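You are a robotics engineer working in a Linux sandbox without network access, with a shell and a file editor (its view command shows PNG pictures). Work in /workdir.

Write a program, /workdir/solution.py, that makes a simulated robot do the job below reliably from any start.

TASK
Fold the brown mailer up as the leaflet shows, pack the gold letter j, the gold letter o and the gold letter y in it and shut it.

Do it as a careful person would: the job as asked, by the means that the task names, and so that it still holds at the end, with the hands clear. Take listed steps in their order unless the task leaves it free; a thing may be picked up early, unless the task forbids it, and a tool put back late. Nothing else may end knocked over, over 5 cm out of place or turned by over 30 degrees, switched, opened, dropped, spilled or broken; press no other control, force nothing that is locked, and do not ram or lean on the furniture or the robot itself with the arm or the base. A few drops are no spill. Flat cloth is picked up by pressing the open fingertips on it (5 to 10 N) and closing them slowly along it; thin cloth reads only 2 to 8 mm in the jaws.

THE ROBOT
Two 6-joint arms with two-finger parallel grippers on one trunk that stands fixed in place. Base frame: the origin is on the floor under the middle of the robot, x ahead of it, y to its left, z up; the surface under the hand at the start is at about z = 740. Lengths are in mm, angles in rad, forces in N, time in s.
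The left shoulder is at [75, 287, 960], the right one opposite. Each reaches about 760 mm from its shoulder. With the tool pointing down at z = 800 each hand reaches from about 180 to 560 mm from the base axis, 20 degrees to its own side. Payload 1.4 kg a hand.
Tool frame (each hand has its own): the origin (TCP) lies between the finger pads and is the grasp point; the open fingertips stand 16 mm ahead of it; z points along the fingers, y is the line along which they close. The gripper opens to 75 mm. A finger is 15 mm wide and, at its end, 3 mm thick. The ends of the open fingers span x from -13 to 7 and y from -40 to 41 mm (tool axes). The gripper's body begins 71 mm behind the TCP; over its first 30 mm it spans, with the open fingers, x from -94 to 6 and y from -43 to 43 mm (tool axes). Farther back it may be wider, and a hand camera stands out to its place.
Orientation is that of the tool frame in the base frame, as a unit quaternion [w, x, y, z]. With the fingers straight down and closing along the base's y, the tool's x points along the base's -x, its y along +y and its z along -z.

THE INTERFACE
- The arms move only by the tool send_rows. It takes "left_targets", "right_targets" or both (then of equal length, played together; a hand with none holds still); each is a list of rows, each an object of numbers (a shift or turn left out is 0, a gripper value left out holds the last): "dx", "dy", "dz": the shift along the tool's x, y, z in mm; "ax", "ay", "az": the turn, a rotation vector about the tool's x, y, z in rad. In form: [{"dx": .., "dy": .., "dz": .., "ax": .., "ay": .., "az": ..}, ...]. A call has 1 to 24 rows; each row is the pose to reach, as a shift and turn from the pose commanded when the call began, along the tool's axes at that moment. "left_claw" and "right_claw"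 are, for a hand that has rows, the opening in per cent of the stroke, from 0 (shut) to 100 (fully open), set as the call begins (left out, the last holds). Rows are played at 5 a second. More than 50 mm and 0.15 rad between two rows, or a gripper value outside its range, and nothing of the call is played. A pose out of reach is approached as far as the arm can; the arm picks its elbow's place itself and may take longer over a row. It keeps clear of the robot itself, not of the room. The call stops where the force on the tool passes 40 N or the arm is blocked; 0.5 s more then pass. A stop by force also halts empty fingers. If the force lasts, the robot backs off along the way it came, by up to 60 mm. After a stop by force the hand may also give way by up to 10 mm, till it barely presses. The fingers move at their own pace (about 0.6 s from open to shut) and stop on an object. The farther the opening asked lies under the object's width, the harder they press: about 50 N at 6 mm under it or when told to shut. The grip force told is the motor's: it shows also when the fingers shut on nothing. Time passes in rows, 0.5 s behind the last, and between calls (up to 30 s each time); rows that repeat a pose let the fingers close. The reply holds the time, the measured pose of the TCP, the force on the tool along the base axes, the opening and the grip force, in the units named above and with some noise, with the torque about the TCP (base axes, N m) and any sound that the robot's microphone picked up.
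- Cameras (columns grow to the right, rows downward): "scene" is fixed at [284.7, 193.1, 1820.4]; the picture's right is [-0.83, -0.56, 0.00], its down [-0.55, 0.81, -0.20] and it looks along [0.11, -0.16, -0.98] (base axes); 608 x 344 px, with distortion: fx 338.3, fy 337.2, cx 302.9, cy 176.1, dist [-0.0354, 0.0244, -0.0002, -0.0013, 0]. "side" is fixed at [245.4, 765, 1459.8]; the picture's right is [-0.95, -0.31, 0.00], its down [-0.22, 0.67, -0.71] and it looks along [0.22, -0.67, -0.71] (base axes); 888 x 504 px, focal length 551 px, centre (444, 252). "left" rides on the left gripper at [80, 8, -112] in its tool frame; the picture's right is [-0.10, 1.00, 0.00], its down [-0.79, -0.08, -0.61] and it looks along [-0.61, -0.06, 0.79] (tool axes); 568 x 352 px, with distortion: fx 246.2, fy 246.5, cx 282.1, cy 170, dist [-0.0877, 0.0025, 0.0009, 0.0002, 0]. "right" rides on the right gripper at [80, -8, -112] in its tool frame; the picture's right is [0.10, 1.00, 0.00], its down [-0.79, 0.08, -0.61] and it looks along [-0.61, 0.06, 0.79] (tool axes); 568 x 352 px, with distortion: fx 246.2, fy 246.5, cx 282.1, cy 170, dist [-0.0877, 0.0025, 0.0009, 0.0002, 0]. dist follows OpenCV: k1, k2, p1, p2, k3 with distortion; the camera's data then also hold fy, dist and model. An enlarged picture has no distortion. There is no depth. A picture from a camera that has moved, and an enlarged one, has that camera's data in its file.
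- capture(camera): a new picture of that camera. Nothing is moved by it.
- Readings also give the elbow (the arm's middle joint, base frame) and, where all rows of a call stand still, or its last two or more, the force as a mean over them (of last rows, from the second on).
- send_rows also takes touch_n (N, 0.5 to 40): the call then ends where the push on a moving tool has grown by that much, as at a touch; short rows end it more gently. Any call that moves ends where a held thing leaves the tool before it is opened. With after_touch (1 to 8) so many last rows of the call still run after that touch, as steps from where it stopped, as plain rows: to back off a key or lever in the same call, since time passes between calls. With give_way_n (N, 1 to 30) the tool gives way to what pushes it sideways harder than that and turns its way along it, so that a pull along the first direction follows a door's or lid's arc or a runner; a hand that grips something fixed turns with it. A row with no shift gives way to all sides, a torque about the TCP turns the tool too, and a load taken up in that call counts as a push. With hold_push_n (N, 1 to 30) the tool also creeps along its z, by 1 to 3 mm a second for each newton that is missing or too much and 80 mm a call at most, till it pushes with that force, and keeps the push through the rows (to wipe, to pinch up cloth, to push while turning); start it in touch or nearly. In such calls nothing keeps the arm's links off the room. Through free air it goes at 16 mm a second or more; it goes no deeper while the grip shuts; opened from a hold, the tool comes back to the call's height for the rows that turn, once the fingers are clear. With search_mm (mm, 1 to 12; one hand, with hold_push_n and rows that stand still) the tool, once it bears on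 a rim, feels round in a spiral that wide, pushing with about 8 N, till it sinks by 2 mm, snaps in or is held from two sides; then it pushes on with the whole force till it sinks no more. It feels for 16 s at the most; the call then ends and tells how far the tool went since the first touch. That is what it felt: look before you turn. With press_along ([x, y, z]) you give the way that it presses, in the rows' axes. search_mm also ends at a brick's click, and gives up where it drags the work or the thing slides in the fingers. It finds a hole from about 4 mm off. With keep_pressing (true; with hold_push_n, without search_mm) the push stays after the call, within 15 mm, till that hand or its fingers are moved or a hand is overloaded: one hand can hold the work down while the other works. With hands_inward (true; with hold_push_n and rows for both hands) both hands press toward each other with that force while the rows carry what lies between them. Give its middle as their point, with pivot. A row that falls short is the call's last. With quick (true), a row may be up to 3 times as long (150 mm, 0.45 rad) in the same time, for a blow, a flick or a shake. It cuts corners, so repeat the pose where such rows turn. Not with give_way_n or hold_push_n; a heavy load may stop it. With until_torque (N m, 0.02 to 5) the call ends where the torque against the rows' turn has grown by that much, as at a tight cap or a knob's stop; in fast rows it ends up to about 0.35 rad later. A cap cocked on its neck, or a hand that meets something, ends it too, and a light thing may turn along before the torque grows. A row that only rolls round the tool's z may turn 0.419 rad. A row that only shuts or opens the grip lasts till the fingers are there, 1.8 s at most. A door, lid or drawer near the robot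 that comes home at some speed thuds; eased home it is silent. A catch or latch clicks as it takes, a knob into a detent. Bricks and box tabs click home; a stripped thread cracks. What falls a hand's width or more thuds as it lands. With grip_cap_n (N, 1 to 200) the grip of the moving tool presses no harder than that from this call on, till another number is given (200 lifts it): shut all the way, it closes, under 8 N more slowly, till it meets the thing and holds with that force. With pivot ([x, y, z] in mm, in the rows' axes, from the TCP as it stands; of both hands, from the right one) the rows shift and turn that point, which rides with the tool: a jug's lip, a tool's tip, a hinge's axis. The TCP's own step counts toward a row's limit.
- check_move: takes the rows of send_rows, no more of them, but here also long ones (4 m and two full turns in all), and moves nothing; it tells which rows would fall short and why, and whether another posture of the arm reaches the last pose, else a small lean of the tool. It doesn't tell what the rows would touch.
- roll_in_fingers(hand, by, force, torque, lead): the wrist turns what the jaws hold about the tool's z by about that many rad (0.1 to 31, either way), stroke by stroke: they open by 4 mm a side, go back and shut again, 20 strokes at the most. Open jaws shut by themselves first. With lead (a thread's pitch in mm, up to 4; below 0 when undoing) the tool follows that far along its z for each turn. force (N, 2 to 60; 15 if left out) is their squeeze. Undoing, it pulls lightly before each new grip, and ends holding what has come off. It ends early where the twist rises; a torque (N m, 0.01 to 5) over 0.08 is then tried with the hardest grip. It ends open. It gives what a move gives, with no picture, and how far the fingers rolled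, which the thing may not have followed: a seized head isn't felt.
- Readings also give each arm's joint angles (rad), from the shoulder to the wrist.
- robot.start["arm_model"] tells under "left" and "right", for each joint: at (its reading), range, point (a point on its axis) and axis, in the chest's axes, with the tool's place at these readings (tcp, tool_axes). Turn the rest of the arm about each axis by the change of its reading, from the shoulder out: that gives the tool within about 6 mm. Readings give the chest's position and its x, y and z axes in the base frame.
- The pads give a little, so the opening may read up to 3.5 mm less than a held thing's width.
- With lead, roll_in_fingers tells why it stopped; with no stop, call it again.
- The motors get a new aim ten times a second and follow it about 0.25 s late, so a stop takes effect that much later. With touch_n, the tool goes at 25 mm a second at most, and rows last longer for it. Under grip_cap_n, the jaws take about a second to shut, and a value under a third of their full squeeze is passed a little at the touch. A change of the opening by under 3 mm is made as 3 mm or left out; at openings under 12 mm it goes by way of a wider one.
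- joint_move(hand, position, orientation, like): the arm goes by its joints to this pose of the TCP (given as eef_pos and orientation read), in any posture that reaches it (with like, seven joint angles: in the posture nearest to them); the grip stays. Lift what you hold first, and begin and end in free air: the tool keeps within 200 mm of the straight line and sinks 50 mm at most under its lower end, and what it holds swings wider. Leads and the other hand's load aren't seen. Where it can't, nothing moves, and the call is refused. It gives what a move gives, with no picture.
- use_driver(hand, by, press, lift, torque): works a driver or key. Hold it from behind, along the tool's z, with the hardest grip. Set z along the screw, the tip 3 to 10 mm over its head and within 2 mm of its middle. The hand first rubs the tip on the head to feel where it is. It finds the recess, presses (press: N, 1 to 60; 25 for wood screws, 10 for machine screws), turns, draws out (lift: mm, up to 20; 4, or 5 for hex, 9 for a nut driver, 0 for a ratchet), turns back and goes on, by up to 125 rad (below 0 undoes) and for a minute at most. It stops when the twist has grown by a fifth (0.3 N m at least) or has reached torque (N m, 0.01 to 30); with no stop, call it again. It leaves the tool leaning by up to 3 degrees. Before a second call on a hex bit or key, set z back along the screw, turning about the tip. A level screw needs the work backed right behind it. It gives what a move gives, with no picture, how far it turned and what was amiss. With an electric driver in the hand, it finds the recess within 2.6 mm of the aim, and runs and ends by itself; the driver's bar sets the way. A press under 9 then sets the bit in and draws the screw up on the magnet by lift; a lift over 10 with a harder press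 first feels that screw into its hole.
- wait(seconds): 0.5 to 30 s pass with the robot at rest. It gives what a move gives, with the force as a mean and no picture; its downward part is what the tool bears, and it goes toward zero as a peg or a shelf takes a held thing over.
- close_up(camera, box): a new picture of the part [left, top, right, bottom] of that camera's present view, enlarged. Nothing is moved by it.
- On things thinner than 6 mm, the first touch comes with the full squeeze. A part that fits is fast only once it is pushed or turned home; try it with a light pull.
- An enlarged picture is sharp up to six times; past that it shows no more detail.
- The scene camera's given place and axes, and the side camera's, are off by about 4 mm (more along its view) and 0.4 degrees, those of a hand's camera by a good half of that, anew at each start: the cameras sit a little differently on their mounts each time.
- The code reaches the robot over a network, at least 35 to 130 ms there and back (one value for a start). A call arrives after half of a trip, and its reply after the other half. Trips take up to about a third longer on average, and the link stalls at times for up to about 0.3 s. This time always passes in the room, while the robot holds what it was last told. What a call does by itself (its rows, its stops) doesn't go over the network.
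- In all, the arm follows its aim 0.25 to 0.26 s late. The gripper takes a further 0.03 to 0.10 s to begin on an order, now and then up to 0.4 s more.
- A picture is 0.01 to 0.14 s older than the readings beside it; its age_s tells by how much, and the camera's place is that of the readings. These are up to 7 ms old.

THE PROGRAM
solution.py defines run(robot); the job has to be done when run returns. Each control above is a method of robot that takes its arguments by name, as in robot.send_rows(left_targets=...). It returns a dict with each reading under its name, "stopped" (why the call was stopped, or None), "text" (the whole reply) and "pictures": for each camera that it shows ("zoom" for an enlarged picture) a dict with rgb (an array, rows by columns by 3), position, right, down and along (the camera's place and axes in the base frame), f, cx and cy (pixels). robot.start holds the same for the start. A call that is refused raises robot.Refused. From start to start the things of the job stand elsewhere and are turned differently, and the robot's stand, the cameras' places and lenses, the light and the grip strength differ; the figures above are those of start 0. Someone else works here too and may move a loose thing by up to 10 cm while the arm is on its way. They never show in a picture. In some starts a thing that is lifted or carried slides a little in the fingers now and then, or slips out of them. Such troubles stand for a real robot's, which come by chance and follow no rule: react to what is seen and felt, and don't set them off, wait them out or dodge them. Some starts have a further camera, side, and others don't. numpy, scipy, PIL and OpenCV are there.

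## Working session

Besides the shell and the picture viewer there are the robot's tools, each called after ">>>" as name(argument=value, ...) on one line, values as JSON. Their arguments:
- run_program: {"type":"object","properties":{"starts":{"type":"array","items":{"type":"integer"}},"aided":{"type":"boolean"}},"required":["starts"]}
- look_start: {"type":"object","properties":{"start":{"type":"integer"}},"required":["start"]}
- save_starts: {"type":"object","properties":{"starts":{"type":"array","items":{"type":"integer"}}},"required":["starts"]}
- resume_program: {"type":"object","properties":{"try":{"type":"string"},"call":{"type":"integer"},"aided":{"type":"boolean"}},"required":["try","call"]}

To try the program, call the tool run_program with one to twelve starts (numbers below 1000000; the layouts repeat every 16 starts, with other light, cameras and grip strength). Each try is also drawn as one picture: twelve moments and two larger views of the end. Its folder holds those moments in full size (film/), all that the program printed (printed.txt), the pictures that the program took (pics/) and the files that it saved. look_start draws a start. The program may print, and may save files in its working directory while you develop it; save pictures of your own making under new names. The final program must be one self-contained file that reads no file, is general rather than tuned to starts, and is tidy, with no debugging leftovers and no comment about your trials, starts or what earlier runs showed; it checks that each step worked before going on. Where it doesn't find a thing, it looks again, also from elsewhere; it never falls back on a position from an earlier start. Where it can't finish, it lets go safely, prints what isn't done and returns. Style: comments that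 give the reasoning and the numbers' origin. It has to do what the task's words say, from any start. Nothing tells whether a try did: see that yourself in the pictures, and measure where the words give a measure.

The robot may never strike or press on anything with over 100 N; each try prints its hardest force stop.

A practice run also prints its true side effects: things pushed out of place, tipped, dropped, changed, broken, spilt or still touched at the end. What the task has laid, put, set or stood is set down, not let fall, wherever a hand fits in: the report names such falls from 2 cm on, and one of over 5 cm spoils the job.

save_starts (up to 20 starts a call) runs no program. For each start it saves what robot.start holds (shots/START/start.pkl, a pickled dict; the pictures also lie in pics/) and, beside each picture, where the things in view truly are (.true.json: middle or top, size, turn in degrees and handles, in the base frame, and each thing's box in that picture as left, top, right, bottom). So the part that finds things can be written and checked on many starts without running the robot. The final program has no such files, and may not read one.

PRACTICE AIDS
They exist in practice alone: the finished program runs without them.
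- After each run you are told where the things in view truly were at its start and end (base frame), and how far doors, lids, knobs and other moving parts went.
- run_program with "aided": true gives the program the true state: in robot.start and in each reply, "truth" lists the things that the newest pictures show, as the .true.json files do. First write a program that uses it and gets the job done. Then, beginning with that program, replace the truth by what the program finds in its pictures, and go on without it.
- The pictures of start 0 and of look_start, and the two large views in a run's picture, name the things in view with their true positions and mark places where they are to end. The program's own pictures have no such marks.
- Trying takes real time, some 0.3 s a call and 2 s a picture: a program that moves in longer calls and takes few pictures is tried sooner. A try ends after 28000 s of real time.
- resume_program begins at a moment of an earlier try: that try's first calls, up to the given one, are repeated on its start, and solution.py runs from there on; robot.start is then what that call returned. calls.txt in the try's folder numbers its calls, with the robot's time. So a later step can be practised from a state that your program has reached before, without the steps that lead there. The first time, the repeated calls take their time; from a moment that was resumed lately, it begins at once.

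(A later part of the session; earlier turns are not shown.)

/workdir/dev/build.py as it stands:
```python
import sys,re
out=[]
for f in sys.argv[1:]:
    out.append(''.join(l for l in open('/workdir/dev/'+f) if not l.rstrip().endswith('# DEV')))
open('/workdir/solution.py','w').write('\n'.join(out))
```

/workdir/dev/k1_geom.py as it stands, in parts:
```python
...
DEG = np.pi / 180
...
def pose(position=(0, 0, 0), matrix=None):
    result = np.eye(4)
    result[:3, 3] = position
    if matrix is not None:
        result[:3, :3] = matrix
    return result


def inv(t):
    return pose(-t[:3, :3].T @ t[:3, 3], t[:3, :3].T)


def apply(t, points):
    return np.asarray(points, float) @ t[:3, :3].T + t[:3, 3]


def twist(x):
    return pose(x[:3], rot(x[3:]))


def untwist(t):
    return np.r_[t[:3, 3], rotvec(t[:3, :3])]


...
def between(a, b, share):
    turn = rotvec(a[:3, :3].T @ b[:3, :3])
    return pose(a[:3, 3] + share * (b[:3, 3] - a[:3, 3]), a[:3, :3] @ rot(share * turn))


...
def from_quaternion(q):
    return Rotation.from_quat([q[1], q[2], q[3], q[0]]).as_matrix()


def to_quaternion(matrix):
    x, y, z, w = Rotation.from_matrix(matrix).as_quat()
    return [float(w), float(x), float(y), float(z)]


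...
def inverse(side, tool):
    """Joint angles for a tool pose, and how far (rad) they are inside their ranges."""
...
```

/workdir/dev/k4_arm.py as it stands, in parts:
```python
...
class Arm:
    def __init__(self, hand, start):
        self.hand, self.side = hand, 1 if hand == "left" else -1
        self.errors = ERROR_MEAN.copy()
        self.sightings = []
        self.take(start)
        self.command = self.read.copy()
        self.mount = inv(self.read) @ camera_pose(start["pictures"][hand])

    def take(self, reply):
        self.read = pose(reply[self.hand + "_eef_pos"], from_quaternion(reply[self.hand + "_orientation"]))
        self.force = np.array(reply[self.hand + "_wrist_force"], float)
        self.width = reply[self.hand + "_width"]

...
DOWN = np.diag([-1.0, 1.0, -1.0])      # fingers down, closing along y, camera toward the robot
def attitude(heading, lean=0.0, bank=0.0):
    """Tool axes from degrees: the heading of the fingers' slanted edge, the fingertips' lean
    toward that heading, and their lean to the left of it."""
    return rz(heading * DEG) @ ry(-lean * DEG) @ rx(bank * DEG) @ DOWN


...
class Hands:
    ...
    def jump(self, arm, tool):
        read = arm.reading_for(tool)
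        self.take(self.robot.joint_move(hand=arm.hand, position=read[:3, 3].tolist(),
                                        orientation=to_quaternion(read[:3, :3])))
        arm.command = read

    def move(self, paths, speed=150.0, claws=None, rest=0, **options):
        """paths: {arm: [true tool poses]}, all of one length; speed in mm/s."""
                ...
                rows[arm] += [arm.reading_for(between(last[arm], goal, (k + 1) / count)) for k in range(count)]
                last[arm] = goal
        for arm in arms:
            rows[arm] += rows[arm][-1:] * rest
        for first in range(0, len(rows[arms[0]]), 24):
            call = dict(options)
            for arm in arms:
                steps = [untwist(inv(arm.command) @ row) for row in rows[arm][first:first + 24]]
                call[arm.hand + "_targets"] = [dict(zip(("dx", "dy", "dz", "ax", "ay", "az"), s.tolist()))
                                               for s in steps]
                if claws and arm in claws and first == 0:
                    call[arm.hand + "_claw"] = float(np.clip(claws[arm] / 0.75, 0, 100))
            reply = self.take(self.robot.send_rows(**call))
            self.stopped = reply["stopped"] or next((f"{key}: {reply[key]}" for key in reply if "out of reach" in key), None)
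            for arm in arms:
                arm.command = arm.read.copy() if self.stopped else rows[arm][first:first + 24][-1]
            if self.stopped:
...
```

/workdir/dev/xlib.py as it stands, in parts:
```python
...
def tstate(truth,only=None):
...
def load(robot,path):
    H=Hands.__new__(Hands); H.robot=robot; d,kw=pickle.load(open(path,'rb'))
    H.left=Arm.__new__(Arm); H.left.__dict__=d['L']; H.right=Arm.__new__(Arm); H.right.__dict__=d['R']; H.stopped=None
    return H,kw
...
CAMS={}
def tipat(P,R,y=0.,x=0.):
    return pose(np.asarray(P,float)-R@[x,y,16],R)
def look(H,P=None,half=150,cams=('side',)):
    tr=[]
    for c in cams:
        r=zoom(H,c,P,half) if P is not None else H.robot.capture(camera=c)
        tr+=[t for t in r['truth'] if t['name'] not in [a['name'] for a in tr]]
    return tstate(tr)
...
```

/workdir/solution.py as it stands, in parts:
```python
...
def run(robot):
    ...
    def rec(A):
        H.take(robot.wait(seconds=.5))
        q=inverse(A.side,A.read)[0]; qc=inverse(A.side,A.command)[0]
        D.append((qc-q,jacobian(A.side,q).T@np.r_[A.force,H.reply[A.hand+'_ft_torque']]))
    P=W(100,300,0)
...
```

>>> resume_program(try="runs/005_start10", call=38, aided=true)

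```text
start 10: the program crashed; ended at 82 s after 49 calls; force stops 0; side effects: joy box is still touched; picture: runs/011_start10/film.png
truly, at the start (base frame, mm): brown mailer middle [358.0, 60.0, 741.0], turned -82.0 degrees; gold letter j middle [638.0, -323.0, 757.0], turned -109.0 degrees; brown mailer inside top [362.0, 60.0, 743.0], turned -82.0 degrees; gold letter o middle [554.0, -295.0, 757.0], turned -109.0 degrees; gold letter y middle [471.0, -267.0, 757.0], turned -109.0 degrees; brown mailer front wall middle [260.0, 46.0, 741.0], turned to 0.0 degrees (shut 90.0, open 0.0); brown mailer right front ear middle [278.0, -75.0, 741.0], turned to 0.0 degrees (shut 90.0, open 0.0); brown mailer right outer wall middle [376.0, -75.0, 741.0], turned to 0.0 degrees (shut 90.0, open 0.0); brown mailer left front ear middle [245.0, 168.0, 741.0], turned to -0.0 degrees (shut 90.0, open 0.0); brown mailer right wall top middle [382.0, -116.0, 741.0], turned to 0.0 degrees (shut 90.0, open 0.0); brown mailer left outer wall middle [340.0, 194.0, 741.0], turned to 0.0 degrees (shut 90.0, open 0.0); brown mailer back wall middle [456.0, 73.0, 741.0], turned to -0.0 degrees (shut 90.0, open 0.0); brown mailer right back ear middle [471.0, -49.0, 741.0], turned to 0.0 degrees (shut 90.0, open 0.0); brown mailer right inner wall middle [387.0, -156.0, 741.0], turned to 0.0 degrees (shut 90.0, open 0.0); brown mailer left wall top middle [335.0, 235.0, 741.0], turned to 0.0 degrees (shut 90.0, open 0.0); brown mailer left back ear middle [439.0, 194.0, 741.0], turned to 0.0 degrees (shut 90.0, open 0.0)
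truly, at the end (base frame, mm): brown mailer middle [358.0, 60.0, 741.0], turned -82.0 degrees; gold letter j middle [638.0, -323.0, 757.0], turned -109.0 degrees; brown mailer inside top [362.0, 60.0, 743.0], turned -82.0 degrees; gold letter o middle [554.0, -295.0, 757.0], turned -109.0 degrees; gold letter y middle [471.0, -267.0, 757.0], turned -109.0 degrees; brown mailer right outer wall middle [376.0, -75.0, 741.0], turned to 0.0 degrees (shut 90.0, open 0.0); brown mailer right wall top middle [382.0, -116.0, 742.0], turned to -0.0 degrees (shut 90.0, open 0.0); brown mailer right front ear middle [278.0, -75.0, 741.0], turned to 0.0 degrees (shut 90.0, open 0.0); brown mailer right back ear middle [471.0, -49.0, 741.0], turned to 0.0 degrees (shut 90.0, open 0.0); brown mailer front wall middle [260.0, 47.0, 741.0], turned to 0.0 degrees (shut 90.0, open 0.0); brown mailer back wall middle [457.0, 73.0, 741.0], turned to 0.0 degrees (shut 90.0, open 0.0); brown mailer right inner wall middle [387.0, -156.0, 742.0], turned to -0.0 degrees (shut 90.0, open 0.0); brown mailer left inner wall middle [330.0, 275.0, 742.0], turned to -0.0 degrees (shut 90.0, open 0.0); brown mailer left wall top middle [335.0, 235.0, 742.0], turned to -0.0 degrees (shut 90.0, open 0.0); brown mailer right lid wing middle [568.0, -29.0, 741.0], turned to 0.0 degrees (shut 90.0, open 0.0); brown mailer left outer wall middle [340.0, 194.0, 742.0], turned to 0.0 degrees (shut 90.0, open 0.0)
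truly, parts that move: brown mailer front wall turns from 90 (shut) to 0 (open) degrees: 0 at the start, 0 to 0 on the way, 0 at the end; brown mailer right front ear turns from 90 (shut) to 0 (open) degrees: 0 at the start, 0 to 0 on the way, 0 at the end; brown mailer right outer wall turns from 90 (shut) to 0 (open) degrees: 0 at the start, 0 to 0 on the way, 0 at the end; brown mailer left front ear turns from 90 (shut) to 0 (open) degrees: -0 at the start, -0 to -0 on the way, -0 at the end; brown mailer right wall top turns from 90 (shut) to 0 (open) degrees: 0 at the start, 0 to 0 on the way, -0 at the end; brown mailer left outer wall turns from 90 (shut) to 0 (open) degrees: 0 at the start, 0 to 0 on the way, 0 at the end; brown mailer back wall turns from 90 (shut) to 0 (open) degrees: -0 at the start, -0 to -0 on the way, 0 at the end; brown mailer right back ear turns from 90 (shut) to 0 (open) degrees: 0 at the start, 0 to 0 on the way, 0 at the end
0.4  9.9]  [ 1.7 -0.6  5.8] [ 0.2  1.9  1.1 -1.8 -0.5  1. ]
[0, 5, -8] [-3.5 -1.6  8.4]  [1.3 0.6 5.8] [ 0.2  2.3  0.1 -1.9 -1.   1.1]
[0, -5, -8] [-4.   2.8 12.7]  [ 2.  -1.3  5.7] [-0.8  2.   0.9 -2.6 -0.6  0.5]
[0, 0, -4] [-1.4 -0.6  4.9]  [1.2 0.3 3.3] [ 0.   1.1  0.  -0.7  0.2 -0.1]
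[0, 0, -8] [-1.1 -1.   5.1]  [1.3 0.4 3.3] [ 0.   1.6  0.2 -1.5  0.2 -0.2]
[5, 0, -8] [-3.6 -0.2  5.9]  [1.4 0.4 3.3] [ 0.2  1.4 -0.  -2.3  0.5 -0.1]
[-5, 0, -8] [ 3.  -1.8  6.3]  [1.2 0.8 3.5] [ 0.1  1.3  0.9 -1.2  0.7 -0.1]
[0, 5, -8] [-2.1 -2.6  4.8]  [1.  1.4 3.1] [ 0.8  1.8 -0.3 -1.1  0.5  0.1]
[0, -5, -8] [-1.9  0.6  3.9]  [ 1.5 -1.1  3.1] [-0.3  1.7 -0.2 -0.7  0.7 -0.7]
[0, 0, -4] [-1.3  0.5  7.5]  [0.6 0.6 4.8] [-0.1  1.6 -0.6 -0.3  0.   0.1]
[0, 0, -8] [-2.5  0.5  5.8]  [0.6 0.6 4.8] [-0.1  2.1 -0.6 -0.8  0.   0.1]
[5, 0, -8] [-2.   1.3  4. ]  [0.8 0.8 5. ] [-0.3  1.8 -0.5 -1.9  0.   0. ]
[-5, 0, -8] [4.  3.5 6. ]  [0.7 1.6 5.2] [ 0.   1.6  0.8 -1.2 -0.1  0.4]
[0, 5, -8] [-2.2 -1.9  3.9]  [-0.1  2.9  4.6] [ 0.2  1.9 -0.6 -1.  -0.2  0.8]
[0, -5, -8] [1.8 2.8 5.8]  [1.2 0.2 4.9] [-0.7  1.5  0.6 -1.7  0.1  0.1]
0 k 68.1 off -0.11 res 0.25 range 1.5677078729672802
1 k 51.9 off 0.46 res 0.68 range 1.3528501273917957
2 k 46.8 off 0.53 res 0.32 range 1.6301240491850209
3 k 4.1 off -0.31 res 0.26 range 2.723720687599891
4 k 23.0 off -0.00 res 0.18 range 1.657793524151836
5 k 8.4 off -0.01 res 0.05 range 1.8502019917836932
Traceback (most recent call last):
  File "solution.py", line 548, in run
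    H.jump(L,tipat(W(u,165,100),B@attitude(0,0,-14),y)); H.move({L:[tipat(W(u,165,10),B@attitude(0,0,-14),y)]},claws={L:75})
    ~~~~~~^^^^^^^^^^^^^^^^^^^^^^^^^^^^^^^^^^^^^^^^^^^^^
  File "solution.py", line 414, in jump
    self.take(self.robot.joint_move(hand=arm.hand, position=read[:3, 3].tolist(),
              ~~~~~~~~~~~~~~~~~~~~~^^^^^^^^^^^^^^^^^^^^^^^^^^^^^^^^^^^^^^^^^^^^^^
Refused: it found no way there; nothing moved
```

```bash
cd /workdir/dev; cat > dry.py <<'E'
"""Dry run of solution.py on a perfect kinematic robot: reach margins only."""
import sys,pickle,runpy,os,traceback
sys.path.insert(0,'/workdir/dev')
from k1_geom import *
class Refused(Exception): pass
class Fake:
    Refused=Refused
    def __init__(s,start,reads):
        s.start=start; s.T=reads; s.n=0; s.w={'left':75,'right':75}
    def rep(s):
        s.n+=1
        r=dict(stopped=None,text='',truth=[],pictures={c:p for c,p in s.start['pictures'].items()},time_s=s.n); r['pictures']['zoom']=r['pictures']['scene']
        for h,T in s.T.items():
            r.update({h+'_eef_pos':T[:3,3].tolist(),h+'_orientation':to_quaternion(T[:3,:3]),h+'_wrist_force':[0,0,0],h+'_ft_torque':[0,0,0],h+'_width':s.w[h],h+'_grasp_force':0})
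        return r
    def chk(s,h,T):
        q,m=inverse(1 if h=='left' else -1,T)
        if m<.07:
            fr=[f for f in traceback.extract_stack() if f.filename.endswith('solution.py')]
            print('!! REACH',h,'call',s.n,'margin %.2f'%m,q.round(2),T[:3,3].round(),[f.lineno for f in fr],file=sys.stderr); return True
    def joint_move(s,hand,position,orientation):
        s.T[hand]=pose(position,from_quaternion(orientation)); s.chk(hand,s.T[hand]); return s.rep()
    def send_rows(s,**k):
        for h in s.T:
            if h+'_targets' in k:
                T0=s.T[h]; bad=False
                for row in k[h+'_targets']:
                    T=T0@twist(np.array([row.get(a,0) for a in('dx','dy','dz','ax','ay','az')],float))
                    bad=bad or s.chk(h,T)
                s.T[h]=T
            if h+'_claw' in k: s.w[h]=k[h+'_claw']*.75
        return s.rep()
    def __getattr__(s,n): return lambda **k:s.rep()
st=pickle.load(open(f'/workdir/shots/{sys.argv[1]}/start.pkl','rb'))
d=pickle.load(open(sys.argv[2],'rb'))[0]
os.chdir('/tmp'); sys.stdout=open(os.devnull,'w')
runpy.run_path('/workdir/solution.py')['run'](Fake(st,{'left':d['L']['command'],'right':d['R']['command']}))
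print('dry ok',file=sys.stderr)
E
cat > x2.py <<'E'
from xlib import *  # DEV
def run(robot):
    H,kw=load(robot,'/workdir/runs/005_start10/cal.pkl'); box=kw['box']; CAMS.update(kw['cams'])
    L,Rr=H.left,H.right; B=box[:3,:3]
    W=lambda u,v,z: apply(box,[u,v,z])
    rng=np.random.default_rng(0); P=[]
    def rows(T0,Ts): return [dict(zip(("dx","dy","dz","ax","ay","az"),untwist(inv(T0)@T).tolist())) for T in Ts]
    # beam probes
    while len(P)<70:
        R=attitude(rng.uniform(-130,60),rng.uniform(-20,40),rng.uniform(-30,30)); p=np.array([390,rng.uniform(-50,300),rng.uniform(750,860)])
        A=pose(p,R); Z=pose(p-[260,0,0],R)
        if min(inverse(1,between(A,Z,s))[1] for s in(0,.3,.6,.8))<.1: continue
        P.append(('beam',A,Z,Rr.command,75,robot.check_move(left_targets=rows(L.command,[pose([380,300,950],DOWN),A,Z]))['text']))
    for hd,ln,claw in((90,20,0),(30,0,0),(30,0,75)):
        Rh=B@attitude(hd,ln)
        H.jump(Rr,tipat(W(0,-70,60),Rh)); H.move({Rr:[tipat(W(0,-70,40),Rh)],L:[L.aim]},claws={Rr:claw,L:claw}); n=0
        while n<40:
            R=attitude(rng.uniform(-130,60),rng.uniform(-20,40),rng.uniform(-30,30)); p=Rr.read[:3,3]+[rng.uniform(-60,60),330,rng.uniform(-20,60)]
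            A=pose(p,R); Z=pose(p-[0,330,0],R)
            if min(inverse(1,between(A,Z,s))[1] for s in(0,.3,.6,.8))<.1: continue
            n+=1
            P.append(('hand',A,Z,Rr.read,claw,robot.check_move(left_targets=rows(L.command,[pose([380,350,950],DOWN),A,Z]))['text']))
    pickle.dump(P,open('probe.pkl','wb'))
    Rh=B@attitude(70,20)
    H.move({Rr:[tipat(W(0,-70,60),Rh),tipat(W(0,-70,15),Rh)]},claws={Rr:0}); H.move({Rr:[tipat(W(0,-70,-6),Rh)]},speed=40)
    y=37.5; u=93
    def go(v,z,sp=30,bk=14):
        H.move({L:[tipat(W(u,v,z),B@attitude(0,0,-bk),y)]},speed=sp)
        t=apply(inv(box)@L.tool,[0,y,16])
        print('cmd %.0f %.0f'%(v,z),'tip',t,'a %.0f'%np.degrees(np.arctan2(t[2]-1.5,t[1]-95)),'F',B.T@L.force,H.stopped or '',tstate(H.reply['truth'],'box Lbe B'))
    def arc(a,r,**k): go(95+r*np.cos(a*DEG),1.5+r*np.sin(a*DEG),**k)
    H.jump(L,tipat(W(u,165,100),B@attitude(0,0,-14),y)); H.move({L:[tipat(W(u,165,10),B@attitude(0,0,-14),y)]},claws={L:75})
    go(165,0); go(145,0); look(H,W(u,130,10),70)
    for a in (10,20,30,40): arc(a,50)
    arc(40,75); go(170,10); go(150,8,bk=25); look(H,W(u,130,10),70)
    for a in (30,45,60,35,75,50,90,65,105,80,120,90,135,100): arc(a,42,sp=80,bk=25)
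    print(look(H,W(u,100,30),100))
    robot.wait(seconds=20);print(look(H,W(u,100,30),100))
E
python3 build.py k1_geom.py k2_model.py k3_vision.py k4_arm.py xlib.py x2.py; python3 dry.py 10 ../runs/005_start10/cal.pkl
```

```text
dry ok
```

```bash
cd /workdir; ls; ls dev; wc -l dev/*.py
```

```text
dev
geo.py
mont.py
pics
rect.py
runs
shots
show_truth.py
solution.py
start0
004_start15.pkl
004_start6.pkl
base.py
build.py
cal1.py
cal2.py
cal3.py
dry.py
k1_geom.py
k2_model.py
k3_vision.py
k4_arm.py
t1.py
x1.py
x2.py
xlib.py
   81 dev/base.py
    5 dev/build.py
   21 dev/cal1.py
   50 dev/cal2.py
   56 dev/cal3.py
   38 dev/dry.py
  144 dev/k1_geom.py
   83 dev/k2_model.py
   68 dev/k3_vision.py
  154 dev/k4_arm.py
   13 dev/t1.py
   19 dev/x1.py
   38 dev/x2.py
   65 dev/xlib.py
  835 total
```

```bash
cd /workdir/dev; cat k1_geom.py k2_model.py k3_vision.py
```

```text
import numpy as np
import cv2
from scipy.ndimage import map_coordinates
from scipy.optimize import least_squares
from scipy.spatial.transform import Rotation

TABLE = 740.0          # height of the table top
DEG = np.pi / 180


# --------------------------------------------------------------------------
# Poses are 4 x 4 matrices, in mm.
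# --------------------------------------------------------------------------

def rot(vector):
    angle = float(np.linalg.norm(vector))
    if angle < 1e-12:
        return np.eye(3)
    x, y, z = np.asarray(vector, float) / angle
    k = np.array([[0, -z, y], [z, 0, -x], [-y, x, 0]])
    return np.eye(3) + np.sin(angle) * k + (1 - np.cos(angle)) * k @ k


def rx(a):
    return np.array([[1, 0, 0], [0, np.cos(a), -np.sin(a)], [0, np.sin(a), np.cos(a)]])


def ry(a):
    return np.array([[np.cos(a), 0, np.sin(a)], [0, 1, 0], [-np.sin(a), 0, np.cos(a)]])


def rz(a):
    return np.array([[np.cos(a), -np.sin(a), 0], [np.sin(a), np.cos(a), 0], [0, 0, 1]])


def rotvec(matrix):
    return Rotation.from_matrix(matrix).as_rotvec()


def unit(vector):
    vector = np.asarray(vector, float)
    return vector / np.linalg.norm(vector)


def pose(position=(0, 0, 0), matrix=None):
    result = np.eye(4)
    result[:3, 3] = position
    if matrix is not None:
        result[:3, :3] = matrix
    return result


def inv(t):
    return pose(-t[:3, :3].T @ t[:3, 3], t[:3, :3].T)


def apply(t, points):
    return np.asarray(points, float) @ t[:3, :3].T + t[:3, 3]


def twist(x):
    return pose(x[:3], rot(x[3:]))


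def untwist(t):
    return np.r_[t[:3, 3], rotvec(t[:3, :3])]


def shifted(t, offset):
    return pose(offset) @ t


def between(a, b, share):
    turn = rotvec(a[:3, :3].T @ b[:3, :3])
    return pose(a[:3, 3] + share * (b[:3, 3] - a[:3, 3]), a[:3, :3] @ rot(share * turn))


def hinge(point, axis, angle):
    matrix = rot(np.asarray(axis, float) * angle)
    return pose(np.asarray(point, float) - matrix @ point, matrix)


def from_quaternion(q):
    return Rotation.from_quat([q[1], q[2], q[3], q[0]]).as_matrix()


def to_quaternion(matrix):
    x, y, z, w = Rotation.from_matrix(matrix).as_quat()
    return [float(w), float(x), float(y), float(z)]


# --------------------------------------------------------------------------
# The arm.  Lengths and ranges are those of robot.start["arm_model"].
# Joints: swing, shoulder, elbow, wrist pitch, wrist yaw, roll, with the signs
# made alike for both arms.  side is +1 for the left and -1 for the right.
# --------------------------------------------------------------------------

UPPER_ARM, FOREARM, FOREARM_KINK, WRIST_LINK = 264.0, 252.2, 0.2402, 74.0
WRIST_TO_TCP = np.array([44.0, 0.0, 166.4])
JOINT_LOW = np.array([-2.5, -1.53, 0.24, -1.535, -1.535, -2.059])
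JOINT_HIGH = np.array([2.5, 2.05, 3.05, 1.535, 1.535, 2.059])


def arm_root(side):
    return np.array([60.0, 300.0 * side, 960.0])


def arm_points(side, q):
    """Shoulder, elbow, wrist pitch joint, wrist centre, and the tool's pose."""
    swing = rz(q[0])
    angles = (q[1], q[1] + q[2] - FOREARM_KINK, q[1] + q[2] + q[3])
    points = [arm_root(side) + 20 * swing[:, 0]]
    for length, angle in zip((UPPER_ARM, FOREARM, WRIST_LINK), angles):
        points.append(points[-1] + length * (swing @ [np.sin(angle), 0, np.cos(angle)]))
    matrix = swing @ ry(angles[2]) @ rx(q[4]) @ rz(q[5])
    return points, pose(points[-1] + matrix @ WRIST_TO_TCP, matrix)


def forward(side, q):
    return arm_points(side, q)[1]


def inverse(side, tool):
    """Joint angles for a tool pose, and how far (rad) they are inside their ranges."""
    wrist = tool[:3, 3] - tool[:3, :3] @ WRIST_TO_TCP - arm_root(side)
    swing = np.arctan2(wrist[1], wrist[0])
    local = rz(-swing) @ tool[:3, :3]
    pitch = np.arctan2(local[0, 2], local[2, 2]) % (2 * np.pi)
    yaw = -np.arcsin(np.clip(local[1, 2], -1, 1))
    roll = np.arctan2(local[1, 0], local[1, 1])
    out = np.hypot(wrist[0], wrist[1]) - 20 - WRIST_LINK * np.sin(pitch)
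    up = wrist[2] - WRIST_LINK * np.cos(pitch)
    span = np.hypot(out, up)
    bend = np.arccos(np.clip((span ** 2 - UPPER_ARM ** 2 - FOREARM ** 2) / (2 * UPPER_ARM * FOREARM), -1, 1))
    shoulder = np.arctan2(out, up) - np.arctan2(FOREARM * np.sin(bend), UPPER_ARM + FOREARM * np.cos(bend))
    elbow = bend + FOREARM_KINK
    q = np.array([swing, shoulder, elbow, pitch - shoulder - elbow, yaw, roll])
    stretch = (UPPER_ARM + FOREARM - span) / 150
    return q, min((q - JOINT_LOW).min(), (JOINT_HIGH - q).min(), stretch)


def read_joints(reply, hand, side):
    q = reply[hand + "_joint angles"]
    return np.array([-side * q[0], q[1], q[3], q[4], -side * (q[5] - np.pi / 2), -side * q[6]])
from k1_geom import *  # DEV

# --------------------------------------------------------------------------
# The mailer.  Its frame has the origin on the table under the middle of the
# floor, u toward the lid, v to the left.  The figures were measured on
# enlarged pictures of the flat blank; the creases lie in the card's mid-plane.
# --------------------------------------------------------------------------

CARD = 3.0
WALL_U, WALL_HEIGHT = 61.5, 74.5          # creases of the front and back wall
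EAR_V, EAR_END = 95.0, 152.3
SIDE_V, RIM_V, INNER_V, SIDE_END = 98.3, 173.3, 180.1, 252.5
LID_U, TUCK_U, TUCK_END = 136.0, 256.0, 324.7
WING_V, WING_END = 86.0, 152.0


def mirrored(half):
    return half + [(u, -v) for u, v in reversed(half)]


def make_panels():
    """name: (parent, a point of the crease, its axis, corners when flat)."""
    panels = {
        "floor": (None, None, None, mirrored([(-WALL_U, SIDE_V), (WALL_U, SIDE_V)])),
        "front": ("floor", (-WALL_U, 0), (0, 1),
                  mirrored([(-127.3, 5), (-131, 8.7), (-LID_U, 10), (-LID_U, EAR_V), (-WALL_U, EAR_V)])),
        "back": ("floor", (WALL_U, 0), (0, -1), mirrored([(WALL_U, EAR_V), (LID_U, EAR_V)])),
        "lid": ("back", (LID_U, 0), (0, -1), mirrored([(LID_U, WING_V), (TUCK_U, WING_V)])),
        "tuck": ("lid", (TUCK_U, 0), (0, -1),
                 mirrored([(TUCK_U, 82), (304.7, 82), (312.4, 80.5), (318.8, 76.1), (323.2, 69.7), (TUCK_END, 62)])),
    }
    ear = [(134, EAR_V), (132, 127.7), (118, EAR_END), (68.3, EAR_END), (64.3, 148.3), (64.3, EAR_V)]
    wing = [(139, WING_V), (142, 103), (150, 118), (160, 129.5), (170, 139), (189, WING_END), (225.7, WING_END),
            (249.4, WING_V)]
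    for s in (1, -1):
        for name, parent, crease, corners in (
                ("front ear", "front", EAR_V, [(-u, v) for u, v in ear]),
                ("back ear", "back", EAR_V, ear),
                ("wing", "lid", WING_V, wing),
                ("outer", "floor", SIDE_V, [(-62.5, SIDE_V), (-62.5, RIM_V), (62.5, RIM_V), (62.5, SIDE_V)]),
                ("rim", ("outer", s), RIM_V, [(-58.5, RIM_V), (-58.3, INNER_V), (58.3, INNER_V), (58.5, RIM_V)]),
                ("inner", ("rim", s), INNER_V,
                 [(-58.3, INNER_V), (-55.7, SIDE_END), (55.7, SIDE_END), (58.3, INNER_V)])):
            panels[name, s] = (parent, (0, s * crease), (s, 0), [(u, s * v) for u, v in corners])
    return panels


PANELS = make_panels()


def panel_poses(angles):
    """Where each panel has gone from its flat place, for crease angles in degrees."""
    poses = {"floor": np.eye(4)}
    for name, (parent, point, axis, _) in PANELS.items():
        if parent is not None:
            poses[name] = poses[parent] @ hinge(np.array([*point, CARD / 2]), (*axis, 0), angles.get(name, 0) * DEG)
    return poses


def flat_outline():
    half = [(-127.3, 5), (-131, 8.7), (-LID_U, 10), (-LID_U, EAR_V), (-134, EAR_V), (-132, 127.7), (-118, EAR_END),
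            (-68.3, EAR_END), (-62.5, 148.3), (-62.5, 174.5), (-58.5, 174.5), (-55.7, SIDE_END), (-44, SIDE_END),
            (-42.5, 255.7), (-22, 255.7), (-20.5, SIDE_END), (20.5, SIDE_END), (22, 255.7), (42.5, 255.7),
            (44, SIDE_END), (55.7, SIDE_END), (58.5, 174.5), (62.5, 174.5), (62.5, 148.3), (68.3, EAR_END),
            (118, EAR_END), (132, 127.7), (134, EAR_V), (LID_U, 88), (139, 88)]
    half += PANELS["wing", 1][3][1:-1] + [(248.7, 88), (TUCK_U, 87.5)] + PANELS["tuck"][3][:6]
    return np.array(mirrored(half), float)


OUTLINE = flat_outline()


def outline_samples(step=6.0):
    """Points along the longer edges of the flat blank's top face, with outward normals."""
    points, normals = [], []
    for a, b in zip(OUTLINE, np.roll(OUTLINE, -1, 0)):
        length = np.linalg.norm(b - a)
        if length >= 14:
            along = (b - a) / length
            for s in np.linspace(4, length - 4, max(int((length - 8) / step) + 1, 2)):
                points.append([*(a + along * s), CARD])
                normals.append([-along[1], along[0], 0])
    return np.array(points), np.array(normals)
from k2_model import *  # DEV

# --------------------------------------------------------------------------
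# Pictures.
# --------------------------------------------------------------------------


def camera_pose(picture):
    left, _, right = np.linalg.svd(np.array([picture["right"], picture["down"], picture["along"]], float).T)
    return pose(picture["position"], left @ right)


def pixels(picture, points):
    """Pixels of points that are given in the camera's own frame."""
    depth = np.maximum(points[..., 2], 1e-3)
    x, y = points[..., 0] / depth, points[..., 1] / depth
    if picture.get("dist") is not None:
        k1, k2, p1, p2, k3 = picture["dist"]
        r2 = np.minimum(x * x + y * y, 2.8)        # the lens model folds back far outside the picture
        k = 1 + k1 * r2 + k2 * r2 ** 2 + k3 * r2 ** 3
        x, y = x * k + 2 * p1 * x * y + p2 * (r2 + 2 * x * x), y * k + p1 * (r2 + 2 * y * y) + 2 * p2 * x * y
    return np.stack([picture["cx"] + picture["f"] * x, picture["cy"] + picture.get("fy", picture["f"]) * y], -1)


def find_outline(picture, view, points, normals, reach):
    """Seek the step from brown card to grey table across the outline, within reach pixels."""
    rgb = picture["rgb"].astype(np.float32)
    height, width = rgb.shape[:2]
    seen = apply(view, points)
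    at = pixels(picture, seen)
    along = pixels(picture, apply(view, points + np.cross(normals, [0, 0, 0.5]))) - at
    along /= np.linalg.norm(along, axis=1, keepdims=True) + 1e-9
    across = np.stack([along[:, 1], -along[:, 0]], 1)
    across *= np.sign((across * (pixels(picture, apply(view, points + normals * 0.5)) - at)).sum(1))[:, None]
    steps = np.arange(-reach - 4, reach + 4.01, 0.5)
    lines = at[:, None] + across[:, None] * steps[None, :, None]

    def profile(image):
        return np.mean([map_coordinates(image, np.moveaxis(lines + k * along[:, None], -1, 0)[::-1], order=1,
                                        mode="nearest") for k in (-1, 0, 1)], 0)

    brown, grey = profile(rgb[..., 0] - rgb[..., 2]), profile(rgb.mean(2))
    hue = brown / (grey + 8)                       # unlike brightness, this does not jump at shadows
    drop = (hue[:, 2:-14] + hue[:, 4:-12] - hue[:, 12:-4] - hue[:, 14:-2]) / 2
    best = np.argmax(drop - 0.0005 * np.abs(steps[8:-8]), 1)
    rows, window = np.arange(len(points))[:, None], best[:, None] + np.arange(17)
    good = (seen[:, 2] > 30) & (at > 5).all(1) & (at < [width - 6, height - 6]).all(1)
    good &= drop[rows[:, 0], best] > 0.2
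    good &= grey[rows, window][:, -1] > 0.55 * grey[rows, window][:, 0]     # else it is a dark finger's edge
    weight = np.maximum(-np.diff(brown[rows, window]), 0) ** 2
    offset = steps[best] + 0.5 * (weight * (np.arange(16) + 0.5)).sum(1) / (weight.sum(1) + 1e-9)
    return good, at + across * offset[:, None], across


def fit_flat_blank(picture, view, reaches):
    """Refine view (the blank's pose in the camera's frame).  Also gives its information matrix and support."""
    points, normals = outline_samples()
    for reach in reaches:
        good, found, across = find_outline(picture, view, points, normals, reach)

        def misfit(x):
            off = ((pixels(picture, apply(twist(x) @ view, points[good])) - found[good]) * across[good]).sum(1)
            return np.r_[off, x[:3] * 0.02, x[3:] * 3]

        fit = least_squares(misfit, np.zeros(6), loss="cauchy", f_scale=max(reach / 8, 0.4),
                            x_scale=[1, 1, 1, 0.004, 0.004, 0.004])
        view = twist(fit.x) @ view
    return view, fit.jac.T @ fit.jac / 0.5 ** 2, int((np.abs(fit.fun[:-6]) < 0.7).sum())
```

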